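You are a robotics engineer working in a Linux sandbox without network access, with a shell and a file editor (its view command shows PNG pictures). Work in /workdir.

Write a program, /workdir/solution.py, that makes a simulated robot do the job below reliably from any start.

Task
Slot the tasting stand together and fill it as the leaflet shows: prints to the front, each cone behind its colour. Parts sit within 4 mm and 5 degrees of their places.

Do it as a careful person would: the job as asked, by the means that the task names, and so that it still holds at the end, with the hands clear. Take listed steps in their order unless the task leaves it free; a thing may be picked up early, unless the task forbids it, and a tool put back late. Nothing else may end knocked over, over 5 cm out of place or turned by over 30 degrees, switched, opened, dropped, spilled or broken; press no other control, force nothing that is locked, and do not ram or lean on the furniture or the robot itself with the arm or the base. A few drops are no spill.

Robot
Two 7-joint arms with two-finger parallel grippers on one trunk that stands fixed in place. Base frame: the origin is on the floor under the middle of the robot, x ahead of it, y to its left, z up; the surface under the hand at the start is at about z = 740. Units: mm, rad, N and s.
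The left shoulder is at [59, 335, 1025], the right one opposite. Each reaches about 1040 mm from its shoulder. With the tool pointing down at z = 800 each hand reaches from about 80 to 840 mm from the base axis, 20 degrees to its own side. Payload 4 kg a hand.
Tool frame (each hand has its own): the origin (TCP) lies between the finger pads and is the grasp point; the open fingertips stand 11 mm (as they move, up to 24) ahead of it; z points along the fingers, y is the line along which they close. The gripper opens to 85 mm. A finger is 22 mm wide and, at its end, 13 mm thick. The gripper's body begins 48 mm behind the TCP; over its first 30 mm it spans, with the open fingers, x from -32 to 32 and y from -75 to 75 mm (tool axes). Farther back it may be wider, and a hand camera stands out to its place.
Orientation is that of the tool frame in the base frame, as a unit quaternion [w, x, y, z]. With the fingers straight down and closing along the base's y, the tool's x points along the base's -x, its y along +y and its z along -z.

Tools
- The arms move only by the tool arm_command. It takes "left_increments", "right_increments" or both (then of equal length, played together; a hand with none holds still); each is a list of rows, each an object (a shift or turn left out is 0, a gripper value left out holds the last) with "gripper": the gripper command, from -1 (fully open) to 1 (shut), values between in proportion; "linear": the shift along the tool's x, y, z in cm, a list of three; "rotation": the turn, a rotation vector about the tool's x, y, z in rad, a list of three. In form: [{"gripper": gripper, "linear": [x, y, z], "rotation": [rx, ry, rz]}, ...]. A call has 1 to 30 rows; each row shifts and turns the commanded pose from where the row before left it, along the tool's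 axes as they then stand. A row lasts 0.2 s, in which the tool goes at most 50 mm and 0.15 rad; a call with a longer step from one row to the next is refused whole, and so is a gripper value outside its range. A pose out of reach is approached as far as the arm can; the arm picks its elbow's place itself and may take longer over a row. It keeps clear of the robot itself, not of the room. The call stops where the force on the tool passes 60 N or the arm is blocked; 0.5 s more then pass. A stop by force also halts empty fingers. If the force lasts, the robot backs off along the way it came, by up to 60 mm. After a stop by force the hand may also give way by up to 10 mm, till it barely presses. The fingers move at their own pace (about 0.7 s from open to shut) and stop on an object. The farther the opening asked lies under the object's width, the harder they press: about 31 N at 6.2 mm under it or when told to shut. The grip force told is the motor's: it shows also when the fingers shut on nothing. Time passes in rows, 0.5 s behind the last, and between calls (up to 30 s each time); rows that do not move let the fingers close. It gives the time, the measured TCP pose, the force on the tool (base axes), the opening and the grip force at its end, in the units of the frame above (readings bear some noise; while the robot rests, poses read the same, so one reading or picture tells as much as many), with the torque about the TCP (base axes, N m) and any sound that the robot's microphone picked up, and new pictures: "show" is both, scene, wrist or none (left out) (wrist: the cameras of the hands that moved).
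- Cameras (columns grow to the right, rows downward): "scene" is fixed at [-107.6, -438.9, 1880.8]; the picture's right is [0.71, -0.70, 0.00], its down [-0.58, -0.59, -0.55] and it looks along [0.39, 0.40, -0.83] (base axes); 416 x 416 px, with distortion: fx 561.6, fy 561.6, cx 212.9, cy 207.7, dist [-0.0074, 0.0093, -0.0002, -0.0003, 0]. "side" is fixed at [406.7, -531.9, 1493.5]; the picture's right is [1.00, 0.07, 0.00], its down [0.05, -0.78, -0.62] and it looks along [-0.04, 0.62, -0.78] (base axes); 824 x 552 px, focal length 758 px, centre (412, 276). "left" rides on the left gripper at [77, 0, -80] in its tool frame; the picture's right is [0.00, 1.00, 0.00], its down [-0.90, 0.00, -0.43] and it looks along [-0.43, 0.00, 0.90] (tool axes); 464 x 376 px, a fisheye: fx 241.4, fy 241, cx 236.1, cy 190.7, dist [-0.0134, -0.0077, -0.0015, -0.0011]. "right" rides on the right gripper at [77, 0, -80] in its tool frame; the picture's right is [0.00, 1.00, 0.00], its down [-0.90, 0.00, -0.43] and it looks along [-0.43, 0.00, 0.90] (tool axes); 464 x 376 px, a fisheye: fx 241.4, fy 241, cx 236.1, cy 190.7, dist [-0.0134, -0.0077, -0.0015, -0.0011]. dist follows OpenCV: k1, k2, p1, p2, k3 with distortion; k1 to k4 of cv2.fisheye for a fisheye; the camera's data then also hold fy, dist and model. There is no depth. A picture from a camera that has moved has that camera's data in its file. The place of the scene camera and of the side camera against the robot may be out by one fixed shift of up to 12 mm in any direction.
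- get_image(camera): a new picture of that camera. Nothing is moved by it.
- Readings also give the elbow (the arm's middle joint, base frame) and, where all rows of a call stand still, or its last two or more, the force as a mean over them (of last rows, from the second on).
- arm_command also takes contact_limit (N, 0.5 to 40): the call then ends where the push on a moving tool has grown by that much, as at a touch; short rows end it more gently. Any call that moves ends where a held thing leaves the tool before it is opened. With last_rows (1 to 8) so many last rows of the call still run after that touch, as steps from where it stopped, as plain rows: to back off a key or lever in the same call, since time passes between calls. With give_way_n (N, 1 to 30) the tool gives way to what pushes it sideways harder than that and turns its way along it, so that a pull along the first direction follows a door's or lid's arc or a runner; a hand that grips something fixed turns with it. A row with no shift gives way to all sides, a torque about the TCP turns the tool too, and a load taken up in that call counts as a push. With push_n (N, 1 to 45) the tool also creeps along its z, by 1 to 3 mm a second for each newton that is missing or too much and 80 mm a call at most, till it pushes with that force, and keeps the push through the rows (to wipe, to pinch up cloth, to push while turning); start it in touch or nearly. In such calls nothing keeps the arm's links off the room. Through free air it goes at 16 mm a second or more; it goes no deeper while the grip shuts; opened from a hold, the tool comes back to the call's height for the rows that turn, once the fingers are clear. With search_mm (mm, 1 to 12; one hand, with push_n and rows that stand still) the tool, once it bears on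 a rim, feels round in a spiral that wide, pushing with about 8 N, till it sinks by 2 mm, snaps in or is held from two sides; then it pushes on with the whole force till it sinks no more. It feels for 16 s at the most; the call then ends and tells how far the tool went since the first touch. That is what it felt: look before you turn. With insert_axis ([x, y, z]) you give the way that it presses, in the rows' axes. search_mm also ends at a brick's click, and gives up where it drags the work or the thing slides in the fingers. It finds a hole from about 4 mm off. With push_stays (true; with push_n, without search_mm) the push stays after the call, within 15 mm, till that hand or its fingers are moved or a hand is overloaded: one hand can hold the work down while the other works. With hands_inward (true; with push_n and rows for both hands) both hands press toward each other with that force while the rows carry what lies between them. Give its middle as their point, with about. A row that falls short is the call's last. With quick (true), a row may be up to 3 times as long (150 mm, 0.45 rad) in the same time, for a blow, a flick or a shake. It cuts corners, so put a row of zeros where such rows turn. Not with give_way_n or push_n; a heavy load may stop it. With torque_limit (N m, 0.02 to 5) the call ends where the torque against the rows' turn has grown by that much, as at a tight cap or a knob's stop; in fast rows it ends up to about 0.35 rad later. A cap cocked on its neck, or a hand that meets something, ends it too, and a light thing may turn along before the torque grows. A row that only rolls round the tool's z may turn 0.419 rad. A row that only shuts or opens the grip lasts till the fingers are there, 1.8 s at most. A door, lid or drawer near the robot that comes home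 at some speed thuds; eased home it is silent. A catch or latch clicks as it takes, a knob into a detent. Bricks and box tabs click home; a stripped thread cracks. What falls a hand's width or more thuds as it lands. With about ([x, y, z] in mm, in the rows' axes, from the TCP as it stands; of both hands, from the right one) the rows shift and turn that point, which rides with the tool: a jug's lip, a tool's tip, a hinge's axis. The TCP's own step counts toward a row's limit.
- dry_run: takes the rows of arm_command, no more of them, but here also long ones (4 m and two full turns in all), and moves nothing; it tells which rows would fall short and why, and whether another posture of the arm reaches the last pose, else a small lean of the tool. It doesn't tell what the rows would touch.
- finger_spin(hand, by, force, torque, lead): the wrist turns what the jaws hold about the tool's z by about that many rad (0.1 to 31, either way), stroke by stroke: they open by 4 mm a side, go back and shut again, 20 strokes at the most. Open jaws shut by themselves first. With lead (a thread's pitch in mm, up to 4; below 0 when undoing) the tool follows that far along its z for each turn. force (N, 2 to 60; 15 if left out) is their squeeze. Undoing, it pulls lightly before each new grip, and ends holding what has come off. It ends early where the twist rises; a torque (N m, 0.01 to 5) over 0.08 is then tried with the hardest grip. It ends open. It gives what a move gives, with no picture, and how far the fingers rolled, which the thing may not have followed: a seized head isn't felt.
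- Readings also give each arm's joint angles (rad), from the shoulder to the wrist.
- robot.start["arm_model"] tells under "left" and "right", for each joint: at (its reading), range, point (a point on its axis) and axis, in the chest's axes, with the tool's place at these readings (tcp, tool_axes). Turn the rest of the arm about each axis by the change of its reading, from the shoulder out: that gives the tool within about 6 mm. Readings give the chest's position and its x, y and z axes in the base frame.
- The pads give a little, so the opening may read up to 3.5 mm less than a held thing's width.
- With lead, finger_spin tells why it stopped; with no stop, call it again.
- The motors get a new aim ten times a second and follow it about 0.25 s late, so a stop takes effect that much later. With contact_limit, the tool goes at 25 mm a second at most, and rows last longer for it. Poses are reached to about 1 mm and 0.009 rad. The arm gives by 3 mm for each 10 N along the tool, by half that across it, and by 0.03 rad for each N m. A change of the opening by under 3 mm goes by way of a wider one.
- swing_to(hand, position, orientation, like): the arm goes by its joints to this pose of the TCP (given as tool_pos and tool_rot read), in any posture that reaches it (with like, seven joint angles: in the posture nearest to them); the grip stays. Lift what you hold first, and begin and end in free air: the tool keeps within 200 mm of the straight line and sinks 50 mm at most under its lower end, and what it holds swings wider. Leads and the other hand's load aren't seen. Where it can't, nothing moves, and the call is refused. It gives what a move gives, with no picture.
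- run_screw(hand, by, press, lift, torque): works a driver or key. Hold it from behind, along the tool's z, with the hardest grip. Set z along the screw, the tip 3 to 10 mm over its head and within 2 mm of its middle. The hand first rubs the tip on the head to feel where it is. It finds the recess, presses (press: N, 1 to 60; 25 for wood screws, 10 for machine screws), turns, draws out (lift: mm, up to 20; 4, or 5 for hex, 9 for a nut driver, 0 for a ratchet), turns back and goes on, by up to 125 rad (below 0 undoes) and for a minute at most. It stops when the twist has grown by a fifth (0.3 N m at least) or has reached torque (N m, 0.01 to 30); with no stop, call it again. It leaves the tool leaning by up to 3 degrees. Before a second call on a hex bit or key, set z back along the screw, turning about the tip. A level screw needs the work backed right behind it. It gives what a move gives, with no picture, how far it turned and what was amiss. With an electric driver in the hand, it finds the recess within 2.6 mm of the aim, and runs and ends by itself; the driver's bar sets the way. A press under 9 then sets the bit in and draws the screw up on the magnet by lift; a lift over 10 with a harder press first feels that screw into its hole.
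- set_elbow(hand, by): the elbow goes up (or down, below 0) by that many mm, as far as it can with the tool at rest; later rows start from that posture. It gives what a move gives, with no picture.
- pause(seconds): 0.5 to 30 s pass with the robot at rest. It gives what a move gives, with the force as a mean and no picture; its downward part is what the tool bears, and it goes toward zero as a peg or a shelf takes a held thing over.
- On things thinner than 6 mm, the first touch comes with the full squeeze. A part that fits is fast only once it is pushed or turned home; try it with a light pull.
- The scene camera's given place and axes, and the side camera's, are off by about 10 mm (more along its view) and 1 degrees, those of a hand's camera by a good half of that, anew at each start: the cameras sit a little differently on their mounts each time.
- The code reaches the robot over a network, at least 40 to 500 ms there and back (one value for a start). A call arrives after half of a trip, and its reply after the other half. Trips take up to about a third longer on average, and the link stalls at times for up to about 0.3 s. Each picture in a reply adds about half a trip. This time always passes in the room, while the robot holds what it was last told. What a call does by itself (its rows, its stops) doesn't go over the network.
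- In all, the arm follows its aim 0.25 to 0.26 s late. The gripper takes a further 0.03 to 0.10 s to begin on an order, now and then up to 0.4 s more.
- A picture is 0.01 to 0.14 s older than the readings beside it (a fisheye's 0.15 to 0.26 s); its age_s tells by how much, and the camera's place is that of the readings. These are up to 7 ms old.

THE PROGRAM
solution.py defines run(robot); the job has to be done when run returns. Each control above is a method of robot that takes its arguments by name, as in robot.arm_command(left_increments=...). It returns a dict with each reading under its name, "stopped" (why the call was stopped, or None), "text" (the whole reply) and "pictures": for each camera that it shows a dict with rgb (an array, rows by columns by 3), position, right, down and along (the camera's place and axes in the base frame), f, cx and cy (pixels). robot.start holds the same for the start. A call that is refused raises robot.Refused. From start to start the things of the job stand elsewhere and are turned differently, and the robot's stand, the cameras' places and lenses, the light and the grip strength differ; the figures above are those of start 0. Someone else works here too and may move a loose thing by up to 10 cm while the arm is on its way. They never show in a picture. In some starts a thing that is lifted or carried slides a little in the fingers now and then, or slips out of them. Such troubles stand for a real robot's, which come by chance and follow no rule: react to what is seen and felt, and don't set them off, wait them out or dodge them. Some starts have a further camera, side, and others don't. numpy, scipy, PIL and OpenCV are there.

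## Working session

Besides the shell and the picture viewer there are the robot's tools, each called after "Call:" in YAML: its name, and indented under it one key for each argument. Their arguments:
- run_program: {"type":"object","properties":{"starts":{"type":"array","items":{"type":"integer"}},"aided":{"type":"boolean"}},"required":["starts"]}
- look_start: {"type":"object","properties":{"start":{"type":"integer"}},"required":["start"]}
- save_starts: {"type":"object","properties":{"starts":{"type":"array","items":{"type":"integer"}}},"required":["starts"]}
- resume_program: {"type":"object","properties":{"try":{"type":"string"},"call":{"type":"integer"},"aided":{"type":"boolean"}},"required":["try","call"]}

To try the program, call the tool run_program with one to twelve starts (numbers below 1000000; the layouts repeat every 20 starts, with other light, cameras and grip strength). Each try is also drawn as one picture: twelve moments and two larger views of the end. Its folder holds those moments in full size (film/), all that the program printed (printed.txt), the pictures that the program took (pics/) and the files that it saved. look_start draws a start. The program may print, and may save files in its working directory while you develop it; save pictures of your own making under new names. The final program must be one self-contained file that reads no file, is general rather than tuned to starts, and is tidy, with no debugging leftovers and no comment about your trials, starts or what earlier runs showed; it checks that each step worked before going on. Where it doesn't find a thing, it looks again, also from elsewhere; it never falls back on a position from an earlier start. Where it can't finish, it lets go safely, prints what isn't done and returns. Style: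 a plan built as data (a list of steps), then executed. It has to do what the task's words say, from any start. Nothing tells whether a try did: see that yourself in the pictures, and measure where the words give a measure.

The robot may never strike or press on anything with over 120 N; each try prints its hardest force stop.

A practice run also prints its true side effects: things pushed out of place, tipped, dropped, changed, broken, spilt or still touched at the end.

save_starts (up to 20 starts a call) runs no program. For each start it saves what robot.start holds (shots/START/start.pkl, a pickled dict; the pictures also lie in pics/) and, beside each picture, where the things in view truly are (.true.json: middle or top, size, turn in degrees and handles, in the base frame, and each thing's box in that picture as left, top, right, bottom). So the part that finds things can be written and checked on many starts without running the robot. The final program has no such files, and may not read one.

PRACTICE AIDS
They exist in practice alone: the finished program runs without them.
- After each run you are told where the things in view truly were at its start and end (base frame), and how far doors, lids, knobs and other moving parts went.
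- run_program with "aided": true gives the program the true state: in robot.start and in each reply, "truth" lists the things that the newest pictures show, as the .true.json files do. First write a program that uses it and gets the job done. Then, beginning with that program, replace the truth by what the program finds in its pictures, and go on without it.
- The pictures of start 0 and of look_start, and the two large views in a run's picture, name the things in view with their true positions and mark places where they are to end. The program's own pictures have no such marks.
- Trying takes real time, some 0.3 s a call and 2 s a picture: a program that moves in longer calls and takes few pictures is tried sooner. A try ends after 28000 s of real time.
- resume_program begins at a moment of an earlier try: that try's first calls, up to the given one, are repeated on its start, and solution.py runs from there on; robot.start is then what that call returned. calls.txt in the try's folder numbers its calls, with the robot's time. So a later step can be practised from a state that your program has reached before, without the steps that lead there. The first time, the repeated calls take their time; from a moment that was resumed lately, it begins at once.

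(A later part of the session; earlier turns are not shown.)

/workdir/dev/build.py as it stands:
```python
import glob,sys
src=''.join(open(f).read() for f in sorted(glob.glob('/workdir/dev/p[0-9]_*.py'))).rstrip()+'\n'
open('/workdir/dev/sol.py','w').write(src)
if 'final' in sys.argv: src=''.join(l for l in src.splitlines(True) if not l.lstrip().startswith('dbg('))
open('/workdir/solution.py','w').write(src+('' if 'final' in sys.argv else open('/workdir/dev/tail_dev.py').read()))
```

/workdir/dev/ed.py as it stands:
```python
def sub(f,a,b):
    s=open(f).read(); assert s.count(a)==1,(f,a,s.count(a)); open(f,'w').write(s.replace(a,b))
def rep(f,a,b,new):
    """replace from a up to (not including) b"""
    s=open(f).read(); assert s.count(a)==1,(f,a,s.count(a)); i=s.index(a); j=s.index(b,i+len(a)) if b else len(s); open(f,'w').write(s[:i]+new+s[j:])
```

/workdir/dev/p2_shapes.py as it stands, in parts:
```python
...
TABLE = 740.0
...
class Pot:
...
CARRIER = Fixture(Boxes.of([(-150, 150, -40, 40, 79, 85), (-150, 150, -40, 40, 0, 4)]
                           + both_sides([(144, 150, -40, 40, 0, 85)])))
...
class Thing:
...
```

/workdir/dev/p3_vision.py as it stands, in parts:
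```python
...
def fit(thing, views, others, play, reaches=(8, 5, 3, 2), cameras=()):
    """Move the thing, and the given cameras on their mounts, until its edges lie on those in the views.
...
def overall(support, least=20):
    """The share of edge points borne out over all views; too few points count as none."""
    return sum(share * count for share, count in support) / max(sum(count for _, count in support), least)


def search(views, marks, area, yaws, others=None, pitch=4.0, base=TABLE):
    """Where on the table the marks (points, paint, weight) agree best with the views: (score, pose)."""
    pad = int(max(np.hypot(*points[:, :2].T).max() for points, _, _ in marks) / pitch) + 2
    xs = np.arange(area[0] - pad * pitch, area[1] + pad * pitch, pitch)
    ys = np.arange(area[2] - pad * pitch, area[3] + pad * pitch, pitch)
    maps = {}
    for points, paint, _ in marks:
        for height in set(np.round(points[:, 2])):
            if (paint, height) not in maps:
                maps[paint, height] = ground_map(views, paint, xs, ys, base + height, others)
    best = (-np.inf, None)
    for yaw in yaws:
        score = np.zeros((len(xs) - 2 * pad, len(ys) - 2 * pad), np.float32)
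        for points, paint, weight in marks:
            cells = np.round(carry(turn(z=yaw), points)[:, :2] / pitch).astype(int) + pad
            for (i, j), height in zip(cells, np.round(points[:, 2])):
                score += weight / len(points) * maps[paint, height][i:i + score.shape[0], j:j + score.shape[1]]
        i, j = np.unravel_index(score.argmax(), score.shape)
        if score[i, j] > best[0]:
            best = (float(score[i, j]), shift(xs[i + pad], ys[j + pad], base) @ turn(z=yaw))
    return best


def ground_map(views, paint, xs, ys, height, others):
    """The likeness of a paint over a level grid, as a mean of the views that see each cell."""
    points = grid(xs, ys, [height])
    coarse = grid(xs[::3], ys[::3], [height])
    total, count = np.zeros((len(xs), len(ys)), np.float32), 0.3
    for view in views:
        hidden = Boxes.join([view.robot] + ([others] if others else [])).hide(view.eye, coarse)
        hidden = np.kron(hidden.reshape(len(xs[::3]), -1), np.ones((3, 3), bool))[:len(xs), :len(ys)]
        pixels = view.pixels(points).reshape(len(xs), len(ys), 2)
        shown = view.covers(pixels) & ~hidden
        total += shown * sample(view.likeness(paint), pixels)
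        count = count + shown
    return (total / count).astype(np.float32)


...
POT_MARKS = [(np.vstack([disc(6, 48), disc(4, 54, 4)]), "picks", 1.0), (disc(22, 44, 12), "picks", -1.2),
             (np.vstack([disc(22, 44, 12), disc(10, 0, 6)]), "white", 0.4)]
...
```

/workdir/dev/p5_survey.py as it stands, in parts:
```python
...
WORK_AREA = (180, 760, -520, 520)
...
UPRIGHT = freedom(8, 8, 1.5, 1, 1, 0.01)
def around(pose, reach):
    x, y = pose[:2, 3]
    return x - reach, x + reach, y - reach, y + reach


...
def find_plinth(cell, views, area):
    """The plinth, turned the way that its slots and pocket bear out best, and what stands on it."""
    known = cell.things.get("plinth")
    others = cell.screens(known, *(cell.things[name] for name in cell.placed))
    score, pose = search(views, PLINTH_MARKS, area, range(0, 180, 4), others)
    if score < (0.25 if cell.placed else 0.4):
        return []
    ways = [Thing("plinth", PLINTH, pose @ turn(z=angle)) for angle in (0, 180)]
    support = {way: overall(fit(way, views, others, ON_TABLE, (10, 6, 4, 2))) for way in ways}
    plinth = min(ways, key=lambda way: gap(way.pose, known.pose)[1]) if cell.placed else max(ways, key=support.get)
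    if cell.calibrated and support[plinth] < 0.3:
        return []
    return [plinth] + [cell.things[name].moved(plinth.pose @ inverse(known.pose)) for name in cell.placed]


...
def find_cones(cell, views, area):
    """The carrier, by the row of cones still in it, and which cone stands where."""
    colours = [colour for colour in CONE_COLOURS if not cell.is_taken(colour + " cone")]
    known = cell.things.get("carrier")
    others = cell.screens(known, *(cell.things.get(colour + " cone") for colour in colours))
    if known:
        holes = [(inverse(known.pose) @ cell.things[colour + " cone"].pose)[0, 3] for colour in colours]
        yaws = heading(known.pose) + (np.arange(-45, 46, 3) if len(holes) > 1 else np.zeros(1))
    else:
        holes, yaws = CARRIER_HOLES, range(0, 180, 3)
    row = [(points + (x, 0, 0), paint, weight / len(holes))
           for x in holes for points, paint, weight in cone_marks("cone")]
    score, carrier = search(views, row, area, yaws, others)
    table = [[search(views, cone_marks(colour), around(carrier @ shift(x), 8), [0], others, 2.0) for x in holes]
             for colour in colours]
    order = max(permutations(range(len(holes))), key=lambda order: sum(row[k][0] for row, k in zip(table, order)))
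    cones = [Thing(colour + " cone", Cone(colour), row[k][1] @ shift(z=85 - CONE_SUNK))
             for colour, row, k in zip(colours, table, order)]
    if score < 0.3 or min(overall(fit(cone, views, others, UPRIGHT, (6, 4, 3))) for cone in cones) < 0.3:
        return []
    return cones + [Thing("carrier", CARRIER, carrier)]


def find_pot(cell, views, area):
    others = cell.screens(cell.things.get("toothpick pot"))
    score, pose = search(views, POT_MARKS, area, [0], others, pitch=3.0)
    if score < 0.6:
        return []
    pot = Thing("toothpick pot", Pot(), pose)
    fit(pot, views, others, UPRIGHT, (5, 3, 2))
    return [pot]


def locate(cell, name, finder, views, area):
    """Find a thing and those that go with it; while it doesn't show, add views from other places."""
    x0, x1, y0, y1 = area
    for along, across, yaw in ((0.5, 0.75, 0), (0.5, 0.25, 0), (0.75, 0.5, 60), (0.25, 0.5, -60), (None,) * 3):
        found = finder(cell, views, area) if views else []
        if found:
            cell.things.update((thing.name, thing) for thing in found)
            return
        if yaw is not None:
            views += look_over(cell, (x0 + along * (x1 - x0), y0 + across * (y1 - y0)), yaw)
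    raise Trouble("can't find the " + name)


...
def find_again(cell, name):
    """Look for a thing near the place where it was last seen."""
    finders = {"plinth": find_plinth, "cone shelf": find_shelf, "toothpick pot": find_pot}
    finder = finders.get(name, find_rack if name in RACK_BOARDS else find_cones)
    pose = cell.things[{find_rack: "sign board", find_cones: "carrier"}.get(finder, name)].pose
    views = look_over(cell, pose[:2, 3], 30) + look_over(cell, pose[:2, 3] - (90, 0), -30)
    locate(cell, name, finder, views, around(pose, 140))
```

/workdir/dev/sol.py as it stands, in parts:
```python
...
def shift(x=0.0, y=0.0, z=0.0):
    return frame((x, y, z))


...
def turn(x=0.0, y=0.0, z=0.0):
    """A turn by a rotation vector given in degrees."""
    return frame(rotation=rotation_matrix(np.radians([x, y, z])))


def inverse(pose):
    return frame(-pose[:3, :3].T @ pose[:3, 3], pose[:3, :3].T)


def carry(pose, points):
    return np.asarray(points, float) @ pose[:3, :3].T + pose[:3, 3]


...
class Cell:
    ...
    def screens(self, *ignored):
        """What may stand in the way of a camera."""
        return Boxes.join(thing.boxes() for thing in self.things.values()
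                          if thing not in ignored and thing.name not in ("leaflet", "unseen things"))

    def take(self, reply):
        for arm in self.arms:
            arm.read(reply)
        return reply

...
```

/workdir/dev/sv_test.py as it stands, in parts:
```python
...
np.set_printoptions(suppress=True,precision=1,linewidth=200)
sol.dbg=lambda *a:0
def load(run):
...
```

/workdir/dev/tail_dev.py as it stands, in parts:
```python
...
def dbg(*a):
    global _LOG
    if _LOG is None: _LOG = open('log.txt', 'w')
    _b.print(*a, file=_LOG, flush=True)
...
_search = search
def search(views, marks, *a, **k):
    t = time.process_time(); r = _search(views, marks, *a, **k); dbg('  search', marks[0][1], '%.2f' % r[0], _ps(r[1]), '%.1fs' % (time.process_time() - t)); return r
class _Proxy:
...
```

View /workdir/v.png

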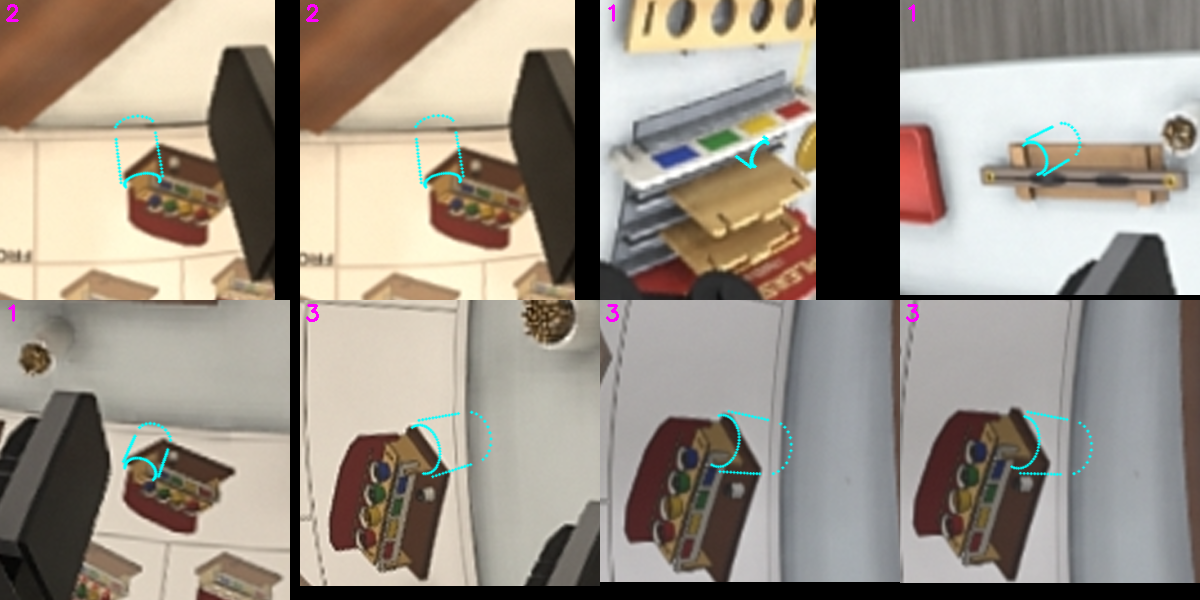

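```bash
cd /workdir/dev; python3 - <<'E'
from ed import *
rep('p3_vision.py','def search(','def ground_map','''def peaks(views, marks, area, yaws, others=None, pitch=4.0):
    """The places on the table where the marks (points, paint, weight) agree best with the views: (score, pose)."""
    pad = int(max(np.hypot(*points[:, :2].T).max() for points, _, _ in marks) / pitch) + 2
    xs = np.arange(area[0] - pad * pitch, area[1] + pad * pitch, pitch)
    ys = np.arange(area[2] - pad * pitch, area[3] + pad * pitch, pitch)
    maps = {}
    for points, paint, _ in marks:
        for height in set(np.round(points[:, 2])):
            if (paint, height) not in maps:
                maps[paint, height] = ground_map(views, paint, xs, ys, TABLE + height, others)
    scores = np.zeros((len(yaws), len(xs) - 2 * pad, len(ys) - 2 * pad), np.float32)
    for score, yaw in zip(scores, yaws):
        for points, paint, weight in marks:
            cells = np.round(carry(turn(z=yaw), points)[:, :2] / pitch).astype(int) + pad
            for (i, j), height in zip(cells, np.round(points[:, 2])):
                score += weight / len(points) * maps[paint, height][i:i + score.shape[0], j:j + score.shape[1]]
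    apart = int(24 / pitch)
    while True:
        k, i, j = np.unravel_index(scores.argmax(), scores.shape)
        yield float(scores[k, i, j]), shift(xs[i + pad], ys[j + pad], TABLE) @ turn(z=yaws[k])
        scores[:, max(i - apart, 0):i + apart + 1, max(j - apart, 0):j + apart + 1] = -1


def search(*arguments):
    return next(peaks(*arguments))


''')
rep('p5_survey.py','def find_pot(','def locate','''def find_pot(cell, views, area):
    """Of the places where something like toothpicks shows, the one where the pot's edges do too."""
    others = cell.screens(cell.things.get("toothpick pot"))
    best, found = 0.0, []
    for score, pose in islice(peaks(views, POT_MARKS, area, [0], others), 6):
        pot = Thing("toothpick pot", Pot(), pose)
        support = overall(fit(pot, views, others, UPRIGHT, (5, 3, 2)))
        dbg('   pot?', round(score, 2), round(support, 2), pose[:2, 3])
        if score > 0.5 and support > 0.52 and score * support ** 2 > best:
            best, found = score * support ** 2, [pot]
    return found


''')
sub('p5_survey.py','score < (0.25 if cell.placed else 0.4)','score < 0.25')
sub('p5_survey.py','''    return cones + [Thing("carrier", CARRIER, carrier)]
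''','''    errors = np.array([(inverse(carrier) @ cone.pose)[:2, 3] - (holes[k], 0) for cone, k in zip(cones, order)])
    slope, aside = np.polyfit(np.take(holes, order), errors[:, 1], 1) if len(cones) > 1 else (0.0, errors[0, 1])
    carrier = carrier @ shift(errors[:, 0].mean(), aside) @ turn(z=math.degrees(slope))
    return cones + [Thing("carrier", CARRIER, carrier)]
''')
sub('p5_survey.py','''    locate(cell, name, finder, views, around(pose, 140))
''','''    try:
        locate(cell, name, finder, views, around(pose, 140))
    except Trouble:
        locate(cell, name, finder, views, WORK_AREA)
''')
sub('tail_dev.py',"def search(views, marks, *a, **k):","def search(views, marks, *a, **k):\n    if len(a) > 3: return _search(views, marks, *a)")
E
python3 build.py; export OMP_NUM_THREADS=1; sed -i 's/^sol.dbg=lambda \*a:0/sol.dbg=lambda *a:(os.environ.get("V") and print(*a))/' sv_test.py; (V=1 python3 sv_test.py 013_start0 013_start3 > /tmp/a 2>&1 & V=1 python3 sv_test.py 009_start11 009_start16 > /tmp/b 2>&1; wait); cat /tmp/a /tmp/b | tr '\n' ' ' | sed 's/s    pot/s\npot/g; s/   pot?/|/g'; python3 fake.py 1
```

```text
| 1.23 0.77 [528.  -4.] | 0.93 0.45 [616.  60.] | 0.76 0.3 [440. 304.] | 0.69 0.32 [452. 268.] | 0.69 0.46 [428. 364.] | 0.61 0.31 [620. 116.] 013_start0 plinth 1/0.4; [-3.5 -5.  -0.4]; [ 1.7 -0.4  5.7]; leafle 6/2.0; sign b 1/-0.0; cone s 2/-0.1; red co 0; yellow 1; green  2; blue c 1; carrie 1/0.3; toothp 1 22s
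pot? 1.18 0.8 [388. -52.] | 0.91 0.33 [752. -68.] | 0.72 0.34 [ 756. -196.] | 0.68 0.16 [ 472. -484.] | 0.67 0.38 [ 472. -416.] | 0.64 0.54 [628. 468.] 013_start3 plinth 0/0.2; [-1.2  1.6  6.2]; [  0.    2.4 -17.9]; leafle 1/2.0; sign b 1/0.4; cone s 1/0.4; red co 0; yellow 1; green  1; blue c 0; carrie 1/0.5; toothp 2 22s
pot? 0.92 0.36 [608.   0.] | 0.91 0.66 [ 396. -416.] | 0.75 0.43 [480. 496.] | 0.75 0.47 [ 288. -400.] | 0.67 0.31 [616.  56.] | 0.66 0.31 [ 616. -124.] 009_start11 plinth 1/-0.4; [8.1 1.  7.5]; [ 2.9 15.4  6.6]; leafle 6/0.0; sign b 2/0.5; cone s 2/0.1; red co 1; yellow 2; green  1; blue c 1; carrie 1/-0.4; toothp 2 19s
pot? 0.88 0.77 [ 444. -344.] | 0.72 0.47 [ 460. -460.] | 0.5 0.43 [596. 340.] | 0.43 0.52 [ 460. -376.] | 0.43 0.48 [ 472. -504.] | 0.42 0.1 [ 528. -356.] 009_start16 plinth 0/-0.2; [-3.6  2.1 -6.7]; [2.2 8.  8.7]; leafle 16/0.0; NO find_rack; cone s 4/-1.0; red co 2; yellow 3; green  3; blue c 2; carrie 2/-0.8; toothp 2 14s The stand is built and filled.
1 ok l0.9 l0.9 l0.9 l0.9 l0.9 r0.9 r0.9 r0.9 r0.9 r0.9 sim 466s calls 148 cpu 46s q3 1.2
```

```bash
cd /workdir; ls dev; wc -l dev/p[0-9]_*.py solution.py; ls runs
```

```text
__pycache__
build.py
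cal.py
cal0.pkl
cal2.py
cal3.py
col_test.py
ed.py
edge_test.py
fake.py
fk.sh
geo.py
geo2.py
geo3.py
geo4.py
kin_test.py
leaf.py
lg.sh
lib.py
mounts.py
ov.py
p1_math.py
p2_shapes.py
p3_vision.py
p4_arm.py
p5_survey.py
p6_job.py
p7_hands.py
plan_test.py
pot_test.py
pot_test2.py
prof.py
rect.py
resid.py
sheet.py
sol.py
stuck.py
sv_test.py
tail_dev.py
why.py
world.py
    74 dev/p1_math.py
   295 dev/p2_shapes.py
   260 dev/p3_vision.py
   384 dev/p4_arm.py
   266 dev/p5_survey.py
   162 dev/p6_job.py
   261 dev/p7_hands.py
  1759 solution.py
  3461 total
002_start11
003_start0
004_start0
005_start0
006_start0
007_start0
008_start0
009_start11
009_start16
009_start18
009_start19
009_start7
009_start9
010_start0
010_start7
011_start0
011_start7
012_start7
013_start0
013_start1
013_start2
013_start3
013_start4
013_start5
```

```bash
cd /workdir/dev; cat p1_math.py p2_shapes.py
```

```text
import math
import time
from dataclasses import dataclass
from functools import cached_property
from itertools import islice, permutations

import cv2
import numpy as np
from scipy import ndimage
from scipy.spatial.transform import Rotation

# ---------------------------------------------------------------- frames (4 x 4, mm)


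def frame(position=(0, 0, 0), rotation=None):
    result = np.eye(4)
    result[:3, 3] = position
    if rotation is not None:
        result[:3, :3] = rotation
    return result


def shift(x=0.0, y=0.0, z=0.0):
    return frame((x, y, z))


def rotation_matrix(vector):
    return cv2.Rodrigues(np.asarray(vector, float))[0]


def rotation_vector(matrix):
    return Rotation.from_matrix(matrix[:3, :3]).as_rotvec()


def turn(x=0.0, y=0.0, z=0.0):
    """A turn by a rotation vector given in degrees."""
    return frame(rotation=rotation_matrix(np.radians([x, y, z])))


def inverse(pose):
    return frame(-pose[:3, :3].T @ pose[:3, 3], pose[:3, :3].T)


def carry(pose, points):
    return np.asarray(points, float) @ pose[:3, :3].T + pose[:3, 3]


def from_twist(twist):
    return frame(twist[:3], rotation_matrix(twist[3:]))


def to_twist(pose):
    return np.concatenate([pose[:3, 3], rotation_vector(pose)])


def heading(pose):
    return math.degrees(math.atan2(pose[1, 0], pose[0, 0]))


def wrap(degrees):
    return (degrees + 180.0) % 360.0 - 180.0


def gap(first, second):
    """Distance (mm) and angle (degrees) between two poses."""
    twist = to_twist(inverse(first) @ second)
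    return float(np.linalg.norm(twist[:3])), math.degrees(np.linalg.norm(twist[3:]))


def unit(vectors):
    vectors = np.asarray(vectors, float)
    return vectors / (np.linalg.norm(vectors, axis=-1, keepdims=True) + 1e-12)


# ---------------------------------------------------------------- the parts (mm)
# A part's x runs to the right, its y to the back and its z up; its origin is under its middle.

TABLE = 740.0
THICK = 6.0
PLINTH_TOP = 24.0
SLOT_X, SLOT_Y = 115.0, 18.5
POCKET = (70.0, -65.7)
POCKET_DEPTH = 16.0
TAB, SHOULDER, NOTCH, NOTCH_Y = 15.0, 90.0, 20.0, 50.0
HOLES = (-79.5, -26.5, 26.5, 79.5)
CONE_HEIGHT, CONE_RADIUS, CONE_SUNK = 100.0, 23.0, 69.5
POT_HEIGHT, POT_RADIUS = 46.0, 14.0
CONE_COLOURS = ("red", "yellow", "green", "blue")

# Hue, half width of the hue, saturation range and brightness range, taking the table as white.
PAINTS = {
    "brown": (18, 9, (0.24, 0.58), (0.25, 0.80)),
    "wood": (35, 6, (0.27, 0.68), (0.35, 2.0)),
    "red": (2, 10, (0.52, 1.0), (0.22, 2.0)),
    "yellow": (47, 7, (0.62, 1.0), (0.25, 2.0)),
    "green": (118, 25, (0.35, 1.0), (0.14, 2.0)),
    "blue": (226, 18, (0.42, 1.0), (0.14, 2.0)),
    "gold": (32, 18, (0.2, 0.72), (0.4, 2.0)),
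    "white": (0, 360, (-1.0, 0.22), (0.72, 2.0)),
    "ink": (0, 360, (-1.0, 2.0), (-1.0, 0.55)),
    "picks": (34, 14, (0.25, 0.85), (0.08, 0.85)),
}


class Boxes:
    """A set of oriented boxes."""

    def __init__(self, centres, halves, axes):
        self.centres, self.halves, self.axes = centres, halves, axes

    @staticmethod
    def of(spans):
        """From rows of x0, x1, y0, y1, z0, z1."""
        spans = np.asarray(spans, float).reshape(-1, 3, 2)
        return Boxes(spans.mean(2), np.abs(np.diff(spans, axis=2))[..., 0] / 2,
                     np.tile(np.eye(3), (len(spans), 1, 1)))

    @staticmethod
    def around(start, end, radius):
        """A square bar from start to end."""
        along = unit(end - start)
        across = unit(np.cross(along, (0, 0, 1) if abs(along[2]) < 0.9 else (1, 0, 0)))
        half = (radius, radius, np.linalg.norm(end - start) / 2 + 0.7 * radius)
        return Boxes(((start + end) / 2)[None], np.array([half]),
                     np.array([[across, np.cross(along, across), along]]))

    @staticmethod
    def join(groups):
        groups = [Boxes.of([])] + list(groups)
        return Boxes(*(np.concatenate([getattr(group, name) for group in groups])
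                       for name in ("centres", "halves", "axes")))

    def __getitem__(self, which):
        return Boxes(self.centres[which], self.halves[which], self.axes[which])

    def at(self, pose):
        return Boxes(carry(pose, self.centres), self.halves, self.axes @ pose[:3, :3].T)

    @cached_property
    def extents(self):
        return (np.abs(self.axes) * self.halves[:, :, None]).sum(1)

    def clearance(self, other, enough=30.0):
        """The distance to the other boxes (a lower bound, up to enough); below 0 where they overlap."""
        offsets = other.centres[None] - self.centres[:, None]
        a, b = np.nonzero((np.abs(offsets) - self.extents[:, None] - other.extents[None]).max(2) < enough)
        if not len(a):
            return enough
        mine, theirs = self.axes[a], other.axes[b]
        normals = np.concatenate([mine, theirs, unit(np.cross(mine[:, :, None], theirs[:, None]).reshape(-1, 9, 3))], 1)
        apart = (np.abs(normals @ offsets[a, b][:, :, None])
                 - np.abs(normals @ mine.transpose(0, 2, 1)) @ self.halves[a][:, :, None]
                 - np.abs(normals @ theirs.transpose(0, 2, 1)) @ other.halves[b][:, :, None])[..., 0]
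        apart[(normals ** 2).sum(2) < 0.9] = -np.inf
        return min(float(apart.max(1).min()), enough)

    def hide(self, eye, points, grow=0.0):
        """For each point, whether a box stands between it and the eye."""
        starts = np.einsum("bij,bj->bi", self.axes, eye - self.centres)[:, None]
        rays = (points - eye)[None] @ self.axes.transpose(0, 2, 1)
        rays[np.abs(rays) < 1e-9] = 1e-9
        halves = (self.halves + grow)[:, None]
        low, high = (-halves - starts) / rays, (halves - starts) / rays
        enter, leave = np.minimum(low, high).max(2), np.maximum(low, high).min(2)
        return ((enter < leave) & (enter > 0) & (enter < 1)).any(0)


def rectangle(x0, x1, y0, y1):
    return [(x0, y0), (x1, y0), (x1, y1), (x0, y1)]


def circle(x, y, radius, count=20):
    angles = np.arange(count) * 2 * np.pi / count
    radius *= 1 + (np.pi / count) ** 2 / 2
    return list(zip(x + radius * np.cos(angles), y + radius * np.sin(angles)))


def mirrored(right_half):
    return right_half + [(-x, y) for x, y in reversed(right_half)]


def grid(xs, ys, zs):
    return np.stack(np.meshgrid(xs, ys, zs, indexing="ij"), -1).reshape(-1, 3).astype(float)


class Board:
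    """A flat part: its outline, holes and prints, extruded along y (upright) or along z."""

    def __init__(self, paint, outline, depth, upright, spans, holes=(), pits=(), spacing=6.0):
        self.boxes = Boxes.of(spans)
        self.paint, self.spacing, self.upright = paint, spacing, upright
        self.normal = np.array([0.0, -1, 0] if upright else [0.0, 0, 1])
        self.levels = (-depth / 2, depth / 2) if upright else (0.0, depth)
        self.rows, self.paints = [], []
        for loop in [outline] + [hole[::-1] for hole in holes]:
            self._add_loop(loop)
        for pit in pits:
            self.add_print(pit[::-1], paint)

    def _lift(self, point, level=0.0):
        flat = (point[0], 0, point[1]) if self.upright else (point[0], point[1], 0)
        return np.array(flat, float) + level * self.normal

    def _walk(self, loop):
        """Points along a loop, with the way along it and the way out of it."""
        loop = np.array(loop, float)
        for start, end in zip(loop, np.roll(loop, -1, 0)):
            length = np.linalg.norm(end - start)
            along = (end - start) / length
            count = max(2 if length > 5.5 else 1, int(length / self.spacing))
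            for share in (np.arange(count) + 0.5) / count:
                yield start + share * (end - start), self._lift(along), self._lift((along[1], -along[0]))

    def _add(self, point, tangent, first, second, paint):
        """An edge point that shows where just one of the two facets that meet in it does."""
        self.rows.append(np.concatenate([point, tangent, first, second]))
        self.paints.append(paint)

    def _add_loop(self, loop):
        for point, along, out in self._walk(loop):
            for level, side in zip(self.levels, (-1, 1)):
                self._add(self._lift(point, level), along, side * self.normal, out, self.paint)
        loop = np.array(loop, float)
        for before, corner, after in zip(np.roll(loop, 1, 0), loop, np.roll(loop, -1, 0)):
            into, onward = unit(corner - before), unit(after - corner)
            if into[0] * onward[1] - into[1] * onward[0] > 0.5:
                for level in np.linspace(*self.levels, 7)[2:5]:
                    self._add(self._lift(corner, level), self.normal, self._lift((into[1], -into[0])),
                              self._lift((onward[1], -onward[0])), self.paint)

    def add_print(self, loop, paint):
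        """An edge of paint on the front (or top) face."""
        for point, along, out in self._walk(loop):
            self._add(self._lift(point, self.levels[1]), along, self.normal, 1e-6 * out, paint)

    def edges(self, eye):
        """The edge points that face the eye: place, tangent, the way into their paint, the paint."""
        points, tangents, first, second = np.split(np.array(self.rows), 4, axis=1)
        sight = unit(eye - points)
        facing_first, facing_second = (sight * first).sum(1), (sight * second).sum(1)
        printed = np.linalg.norm(second, axis=1) < 0.5
        shown = np.where(printed, facing_first > 0.2, (facing_first > 0) != (facing_second > 0))
        inward = np.where(printed[:, None], -unit(second), -(first + second))
        return points[shown], tangents[shown], inward[shown], np.array(self.paints)[shown]


def round_spans(radius, bottom, top):
    """Boxes that together come close to a cylinder."""
    square = Boxes.of([(-radius, radius, -0.27 * radius, 0.27 * radius, bottom, top)])
    return Boxes.join(square.at(turn(z=angle)) for angle in range(0, 180, 30))


def ring(radius, height, angles):
    """Points, tangents and outward directions of a level circle."""
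    out = np.stack([np.cos(angles), np.sin(angles), 0 * angles], 1)
    return radius * out + (0, 0, height), np.cross((0, 0, 1), out), out


def flanks(eye, radius, slope, heights):
    """The two outline flanks of an upright round body whose radius grows by slope from radius at z = 0."""
    reach = (radius + slope * eye[2]) / max(np.hypot(eye[0], eye[1]), 1e-6)
    if reach > 0.95:
        return []
    angles = math.atan2(eye[1], eye[0]) + np.array([-1, 1]) * math.acos(reach)
    rings = [ring(radius + slope * height, height, angles) for height in heights]
    return [(points, unit(slope * out + (0, 0, 1)), -out) for points, _, out in rings]


class Cone:
    SLOPE = 0.215

    def __init__(self, paint):
        self.paint = paint
        self.boxes = Boxes.join([round_spans(CONE_RADIUS, 85, CONE_HEIGHT), round_spans(19.5, 68, 85),
                                 Boxes.of([(-14, 14, -14, 14, 35, 68), (-7, 7, -7, 7, 0, 35)])])

    def edges(self, eye):
        tip = CONE_RADIUS - self.SLOPE * CONE_HEIGHT
        pieces = flanks(eye, tip, self.SLOPE, list(range(6, 62, 5)) + list(range(74, 100, 3)))
        points, tangents, out = ring(CONE_RADIUS, CONE_HEIGHT, np.radians(np.arange(0, 360, 10)))
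        outer = (unit(eye - points) * (out - (0, 0, self.SLOPE))).sum(1) > 0.12
        pieces.append((points[outer], tangents[outer], -(self.SLOPE * out + (0, 0, 1))[outer]))
        paints = [self.paint] * sum(len(piece[0]) for piece in pieces)
        pieces.append((points[~outer], tangents[~outer], -out[~outer]))
        paints += [""] * int((~outer).sum())
        return (*(np.concatenate(column) for column in zip(*pieces)), np.array(paints))


class Pot:
    paint = "white"
    boxes = Boxes.join([round_spans(POT_RADIUS, 0, POT_HEIGHT), Boxes.of([(-9, 9, -9, 9, POT_HEIGHT, 58)])])

    def edges(self, eye):
        around = math.atan2(eye[1], eye[0]) + np.radians(np.arange(-105, 106, 7))
        foot, foot_tangents, _ = ring(POT_RADIUS, 0.0, around[5:-5:2])
        pieces = [ring(11.8, POT_HEIGHT, around), (foot, foot_tangents, np.tile([0.0, 0, 1], (len(foot), 1)))]
        paints = ["white"] * (len(around) + len(foot))
        pieces += flanks(eye, POT_RADIUS, 0.0, range(8, 47, 3))
        columns = [np.concatenate(column) for column in zip(*pieces)]
        return (*columns, np.array(paints + [""] * (len(columns[0]) - len(paints))))


def notched_foot(x):
    """The right half of the lower edge of a board that hangs in the side boards' notches."""
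    return [(x - 6.3, 0), (x - 3.3, 3), (x - 3.3, NOTCH), (x + 3.3, NOTCH), (x + 3.3, 3), (x + 6.3, 0),
            (128, 0), (131, 3)]


def both_sides(spans):
    return list(spans) + [(-x1, -x0, *rest) for x0, x1, *rest in spans]


def make_rail(colours):
    rail = Board("white", mirrored(notched_foot(SLOT_X) + [(131, 47), (128, 50)]), THICK, True,
                 [(-111.7, 111.7, -3, 3, 0, 50)]
                 + both_sides([(111.7, 118.3, -3, 3, NOTCH, 50), (118.3, 131, -3, 3, 0, 50)]))
    for x, colour in zip(HOLES, colours):
        rail.add_print(rectangle(x - 21.2, x + 21.2, 21, 44), colour)
    return rail


PLINTH = Board("brown", rectangle(-135, 135, -88.5, 88.5), PLINTH_TOP, False,
               [(-135, 135, -88.5, 88.5, 0, PLINTH_TOP)], spacing=7.0,
               pits=[circle(*POCKET, 14.7)]
               + [rectangle(x - 3.3, x + 3.3, SLOT_Y - 40.5, SLOT_Y + 40.5) for x in (-SLOT_X, SLOT_X)])
SIDE = Board("wood", mirrored([(40, 2), (40, 16), (66, 16), (66, 87.5), (63, 90.5), (56.3, 90.5), (53.3, 87.5),
                               (53.3, 70.5), (46.7, 70.5), (46.7, 87.5), (43.7, 90.5), (12, 90.5), (12, 96),
                               (9, 99)]), THICK, True,
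             [(-40, 40, -3, 3, 0, TAB), (-66, 66, -3, 3, TAB, 70), (-46.7, 46.7, -3, 3, 70, SHOULDER),
              (-12, 12, -3, 3, SHOULDER, 99)] + both_sides([(53.3, 66, -3, 3, 70, SHOULDER)]), spacing=4.0)
SIGN = Board("red", mirrored(notched_foot(SLOT_X) + [(131, 105), (110, 121.5), (55, 133.5)]), THICK, True,
             [(-111.7, 111.7, -3, 3, 0, 122), (-90, 90, -3, 3, 122, 134)]
             + both_sides([(111.7, 118.3, -3, 3, NOTCH, 118), (118.3, 131, -3, 3, 0, 110)]))
SHELF = Board("wood", rectangle(-131, 131, -26, 26), THICK, False,
              [(-131, 131, y0, y1, 0, THICK) for y0, y1 in ((-26, -16.5), (16.5, 26))]
              + [(x - 10, x + 10, -16.5, 16.5, 0, THICK) for x in (-53, 0, 53)]
              + both_sides([(96, 111.3, -16.5, 16.5, 0, THICK), (118.7, 131, -16.5, 16.5, 0, THICK)]),
              holes=[circle(x, 0, 16.5) for x in HOLES]
              + [rectangle(x - 3.7, x + 3.7, -12.5, 12.5) for x in (-SLOT_X, SLOT_X)])


class Fixture:
    """A thing that is only kept clear of."""

    def __init__(self, boxes):
        self.boxes = boxes


RACK = Fixture(Boxes.of([(-100, 100, -85, 85, 0, 6)]
                        + [(-100, 100, y + d, y + d + 7, 6, 24) for y in (-63, -21, 21, 63) for d in (-11, 4)]))
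SHELF_REST = Fixture(Boxes.of(both_sides([(46, 59, -34, 34, 0, 14)])))
CARRIER = Fixture(Boxes.of([(-150, 150, -40, 40, 79, 85), (-150, 150, -40, 40, 0, 4)]
                           + both_sides([(144, 150, -40, 40, 0, 85)])))
UNSEEN = Fixture(Boxes.of([(150, 900, -700, 700, TABLE, TABLE + 142)]))
LEAFLET_LEAN = 36.0
LEAFLET = Fixture(Boxes.of([(-215, 215, -12, 120, 0, 330)]).at(turn(x=-LEAFLET_LEAN)))


class Thing:
    def __init__(self, name, shape, pose):
        self.name, self.shape, self.pose = name, shape, pose

    def boxes(self):
        return self.shape.boxes.at(self.pose)

    def moved(self, motion):
        return Thing(self.name, self.shape, motion @ self.pose)
```

```bash
cd /workdir/dev; cat p3_vision.py
```

```text
# ---------------------------------------------------------------- seeing

CAMERA_LEAN = 25.5
MOUNT = shift(77, 0, -80) @ turn(y=-CAMERA_LEAN) @ turn(z=90)
MOUNT_PLAY = np.array([8, 8, 12, 0.012, 0.012, 0.012])


def freedom(x, y, z, roll, pitch, yaw):
    """How far a fit may plausibly move a thing along (mm) and about (degrees) its own axes."""
    return np.array([x, y, z, *np.radians([roll, pitch, yaw])])


class Camera:
    """A hand's camera: where it really sits on its mount, and what the table looks like to it."""

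    def __init__(self):
        self.mount = MOUNT.copy()
        self.offset = np.eye(4)
        self.white = None


class View:
    """One picture of a hand's camera."""

    def __init__(self, camera, picture):
        self.camera, self.lens = camera, picture
        self.rgb = np.asarray(picture["rgb"], np.float32)
        left, _, right = np.linalg.svd(np.stack([picture[key] for key in ("right", "down", "along")], 1))
        self.given = frame(picture["position"], left @ right)
        self.tool = self.given @ inverse(camera.mount)
        self.robot = Boxes.of([])
        self._likeness = {}

    @property
    def pose(self):
        return self.given @ self.camera.offset

    @property
    def eye(self):
        return self.pose[:3, 3]

    def pixels_of_rays(self, rays):
        x, y, z = np.moveaxis(rays, -1, 0)
        radius = np.hypot(x, y) + 1e-9
        angle = np.minimum(np.arctan2(radius, z), 1.4)
        bent = angle * np.polyval([*self.lens["dist"][::-1], 1], angle ** 2) / radius
        return np.stack([self.lens["f"] * bent * x + self.lens["cx"],
                         self.lens["fy"] * bent * y + self.lens["cy"]], -1)

    def pixels(self, points):
        return self.pixels_of_rays(carry(inverse(self.pose), points))

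    def covers(self, pixels, border=5):
        height, width = self.rgb.shape[:2]
        column, row = np.moveaxis(pixels, -1, 0)
        return ((column > border) & (column < width - 1 - border) & (row > border) & (row < height - 1 - border)
                & (np.hypot(column - self.lens["cx"], row - self.lens["cy"]) < 0.97 * self.lens["f"] - border))

    def table_colour(self):
        points = grid(np.arange(250, 600, 8), np.arange(-400, 400, 8), [TABLE])
        pixels = self.pixels(points)
        colours = sample(self.rgb, pixels[self.covers(pixels)][None])[0]
        colours = colours[colours.min(1) > 0.68 * colours.max(1)]
        return np.median(colours[colours.sum(1) >= np.percentile(colours.sum(1), 35)], axis=0)

    def likeness(self, paint):
        """For each pixel, from 0 to 1, how much it looks like the paint."""
        if paint == "cone":
            return np.max([self.likeness(colour) for colour in CONE_COLOURS], axis=0)
        if paint not in self._likeness:
            hue, width, saturations, values = PAINTS[paint]
            balanced = (cv2.GaussianBlur(self.rgb, (0, 0), 0.6) / self.camera.white).astype(np.float32)
            h, s, v = cv2.split(cv2.cvtColor(balanced, cv2.COLOR_RGB2HSV))
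            margins = [(width - np.abs(wrap(h - hue))) / 5, (s - saturations[0]) / 0.1,
                       (saturations[1] - s) / 0.1, (v - values[0]) / 0.1, (values[1] - v) / 0.1]
            self._likeness[paint] = np.clip(np.min(margins, axis=0) + 0.5, 0, 1).astype(np.float32)
        return self._likeness[paint]

    def share(self, paint, points):
        """The mean likeness of the paint at those of the points that are in sight."""
        pixels = self.pixels(points)
        shown = self.covers(pixels) & ~self.robot.hide(self.eye, points)
        return float(sample(self.likeness(paint), pixels[shown][None]).mean()) if shown.any() else 0.0


def sample(image, pixels):
    pixels = np.ascontiguousarray(pixels, np.float32)
    return cv2.remap(image, pixels, None, cv2.INTER_LINEAR, borderMode=cv2.BORDER_REPLICATE)


def visible_edges(view, thing, others):
    """The thing's edge points that the view shows, in the thing's frame."""
    eye = carry(inverse(thing.pose), view.eye)
    points, tangents, inward, paints = thing.shape.edges(eye)
    world = carry(thing.pose, points)
    keep = view.covers(view.pixels(world))
    keep[keep] = ~view.robot.hide(view.eye, world[keep], 1.0)
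    keep[keep] = ~others.hide(view.eye, world[keep], -0.4)
    if isinstance(thing.shape, Board):
        keep[keep] = ~thing.shape.boxes.hide(eye, points[keep], -1.5)
    return points[keep], tangents[keep], inward[keep], paints[keep]


def match_edges(view, thing, edges, reach):
    """Look across each edge, up to reach pixels, for the step in colour that it makes."""
    points, tangents, inward, paints = edges
    here = view.pixels(carry(thing.pose, points))
    along = unit(view.pixels(carry(thing.pose, points + 0.5 * tangents)) - here)
    normals = np.stack([along[:, 1], -along[:, 0]], 1)
    inside = view.pixels(carry(thing.pose, points + 0.5 * inward)) - here
    normals[(normals * inside).sum(1) > 0] *= -1
    steps = np.arange(-reach - 3, reach + 3.01, 0.5)
    lines = here[:, None] + steps[None, :, None] * normals[:, None]
    profile = sum(sample(view.rgb, lines + aside * along[:, None]) for aside in (-1, 0, 1)) / 3
    contrast = 2 * np.linalg.norm(ndimage.gaussian_filter1d(profile, 1.2, axis=1, order=1), axis=2)
    fitting = np.full(contrast.shape, 0.3)
    for paint in set(paints) - {""}:
        rows = paints == paint
        like = ndimage.uniform_filter1d(sample(view.likeness(paint), lines[rows]), 3, axis=1)
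        inner, outer = np.roll(like, 4, axis=1), np.roll(like, -4, axis=1)
        fitting[rows] = 0.03 + 0.2 * inner + np.maximum(inner - outer, 0)
    peak = (contrast >= np.roll(contrast, 1, 1)) & (contrast > np.roll(contrast, -1, 1)) & (np.abs(steps) <= reach)
    score = peak * (contrast > 3) * np.sqrt(contrast) * fitting * np.exp(-0.5 * (steps / (0.8 * reach)) ** 2)
    best, rows = np.clip(score.argmax(1), 1, len(steps) - 2), np.arange(len(points))
    before, top, after = (contrast[rows, best + k] for k in (-1, 0, 1))
    offsets = steps[best] + 0.25 * np.clip((before - after) / np.minimum(before - 2 * top + after, -1e-6), -2, 2)
    trust = (score[rows, best] > 0) * np.clip(top / 15, 0, 1) * np.clip(0.2 + fitting[rows, best], 0, 1)
    return here + offsets[:, None] * normals, normals, trust


def fit(thing, views, others, play, reaches=(8, 5, 3, 2), cameras=()):
    """Move the thing, and the given cameras on their mounts, until its edges lie on those in the views.

    Returns the share of the edge points that are borne out in each view, and their number.
    """
    prior = thing.pose
    size = 6 + 6 * len(cameras)
    spread = np.concatenate([play] + [MOUNT_PLAY] * len(cameras))
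    support = []
    for reach in reaches:
        matches = []
        for view in views:
            edges = visible_edges(view, thing, others)
            matches.append((edges[0], *match_edges(view, thing, edges, reach)) if len(edges[0]) else None)
        for scale in (0.5 * reach, 0.35 * reach, 0.22 * reach, 0.22 * reach):
            normal = np.diag(spread ** -2.0)
            drift = [to_twist(inverse(prior) @ thing.pose)] + [to_twist(camera.offset) for camera in cameras]
            pull = -normal @ np.concatenate(drift)
            support = []
            for view, match in zip(views, matches):
                if match is None:
                    support.append((0.0, 0))
                    continue
                points, found, normals, trust = match
                relative = inverse(view.pose) @ thing.pose
                rays = carry(relative, points)
                here = view.pixels_of_rays(rays)
                errors = ((found - here) * normals).sum(1)
                slopes = np.stack([((view.pixels_of_rays(rays + 0.01 * axis) - here) * normals).sum(1) / 0.01
                                   for axis in np.eye(3)], 1)
                own = slopes @ relative[:3, :3]
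                jacobian = np.zeros((len(points), size))
                jacobian[:, :6] = np.hstack([own, np.cross(points, own)])
                if view.camera in cameras:
                    first = 6 + 6 * cameras.index(view.camera)
                    jacobian[:, first:first + 6] = -np.hstack([slopes, np.cross(rays, slopes)])
                weights = trust / (1 + (errors / scale) ** 2) ** 2 / (2 * scale) ** 2
                normal += jacobian.T @ (weights[:, None] * jacobian)
                pull += jacobian.T @ (weights * errors)
                support.append((float(np.mean((trust > 0.1) & (np.abs(errors) < 0.9))), len(points)))
            step = np.linalg.solve(normal, pull)
            thing.pose = thing.pose @ from_twist(step[:6])
            for index, camera in enumerate(cameras):
                camera.offset = camera.offset @ from_twist(step[6 + 6 * index:12 + 6 * index])
    return support


def overall(support, least=20):
    """The share of edge points borne out over all views; too few points count as none."""
    return sum(share * count for share, count in support) / max(sum(count for _, count in support), least)


def peaks(views, marks, area, yaws, others=None, pitch=4.0):
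    """The places on the table where the marks (points, paint, weight) agree best with the views: (score, pose)."""
    pad = int(max(np.hypot(*points[:, :2].T).max() for points, _, _ in marks) / pitch) + 2
    xs = np.arange(area[0] - pad * pitch, area[1] + pad * pitch, pitch)
    ys = np.arange(area[2] - pad * pitch, area[3] + pad * pitch, pitch)
    maps = {}
    for points, paint, _ in marks:
        for height in set(np.round(points[:, 2])):
            if (paint, height) not in maps:
                maps[paint, height] = ground_map(views, paint, xs, ys, TABLE + height, others)
    scores = np.zeros((len(yaws), len(xs) - 2 * pad, len(ys) - 2 * pad), np.float32)
    for score, yaw in zip(scores, yaws):
        for points, paint, weight in marks:
            cells = np.round(carry(turn(z=yaw), points)[:, :2] / pitch).astype(int) + pad
            for (i, j), height in zip(cells, np.round(points[:, 2])):
                score += weight / len(points) * maps[paint, height][i:i + score.shape[0], j:j + score.shape[1]]
    apart = int(24 / pitch)
    while True:
        k, i, j = np.unravel_index(scores.argmax(), scores.shape)
        yield float(scores[k, i, j]), shift(xs[i + pad], ys[j + pad], TABLE) @ turn(z=yaws[k])
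        scores[:, max(i - apart, 0):i + apart + 1, max(j - apart, 0):j + apart + 1] = -1


def search(*arguments):
    return next(peaks(*arguments))


def ground_map(views, paint, xs, ys, height, others):
    """The likeness of a paint over a level grid, as a mean of the views that see each cell."""
    points = grid(xs, ys, [height])
    coarse = grid(xs[::3], ys[::3], [height])
    total, count = np.zeros((len(xs), len(ys)), np.float32), 0.3
    for view in views:
        hidden = Boxes.join([view.robot] + ([others] if others else [])).hide(view.eye, coarse)
        hidden = np.kron(hidden.reshape(len(xs[::3]), -1), np.ones((3, 3), bool))[:len(xs), :len(ys)]
        pixels = view.pixels(points).reshape(len(xs), len(ys), 2)
        shown = view.covers(pixels) & ~hidden
        total += shown * sample(view.likeness(paint), pixels)
        count = count + shown
    return (total / count).astype(np.float32)


def rim(half_x, half_y, height, step=20):
    """Points round a level rectangle."""
    xs, ys = (np.linspace(-half, half, int(2 * half / step) + 1) for half in (half_x, half_y))
    return np.vstack([grid(xs, [-half_y, half_y], [height]), grid([-half_x, half_x], ys, [height])])


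def disc(radius, height, count=8):
    return ring(radius, height, np.arange(count) * 2 * np.pi / count)[0]


def on_leaflet(xs, ups):
    return carry(turn(x=-LEAFLET_LEAN), grid(xs, [0], ups))


PLINTH_MARKS = [(rim(127, 81, PLINTH_TOP, 30), "brown", 0.6), (rim(60, 40, PLINTH_TOP, 40), "brown", 0.4),
                (rim(148, 102, PLINTH_TOP / 2, 30), "brown", -0.8)]
SHELF_MARKS = [(grid(np.arange(-125, 126, 25), [-20, 20], [20]), "wood", 0.7),
               (grid([-104, -53, 0, 53, 104], [0], [20]), "wood", 0.3),
               (grid(HOLES, [-6, 6], [20]), "wood", -0.5), (rim(140, 35, 20, 30), "wood", -0.6)]
SIGN_MARKS = [(grid(np.arange(-120, 121, 24), [0], [36, 124]), "red", 0.6),
              (grid([-124, 124], [0], [36, 60, 84, 104]), "red", 0.4),
              (grid([-142, 142], [0], [36, 60, 84, 104]), "red", -0.4),
              (grid(np.arange(-60, 61, 30), [-42, -84], [84]), "wood", 0.4)]
POT_MARKS = [(np.vstack([disc(6, 48), disc(4, 54, 4)]), "picks", 1.0), (disc(22, 44, 12), "picks", -1.2),
             (np.vstack([disc(22, 44, 12), disc(10, 0, 6)]), "white", 0.4)]
LEAFLET_MARKS = [(np.vstack([on_leaflet(np.linspace(60, 152, 6), [18, 74]), on_leaflet([-125, -105, -80], [35]),
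                             on_leaflet([-115, -95, -75], [68])]), "ink", 1.0),
                 (np.vstack([on_leaflet([-170, -45, -15, 15, 42, 172], [18, 35, 68]),
                             on_leaflet([70, 100, 130], [2])]), "ink", -1.2)]


def cone_marks(colour):
    """A cone in the carrier shows its colour on its flank from some side, and nothing of it further out."""
    return [(disc(10, 93), colour, 1.0), (disc(2, 36, 4), colour, 0.4), (disc(36, 104, 12), colour, -1.0)]
```

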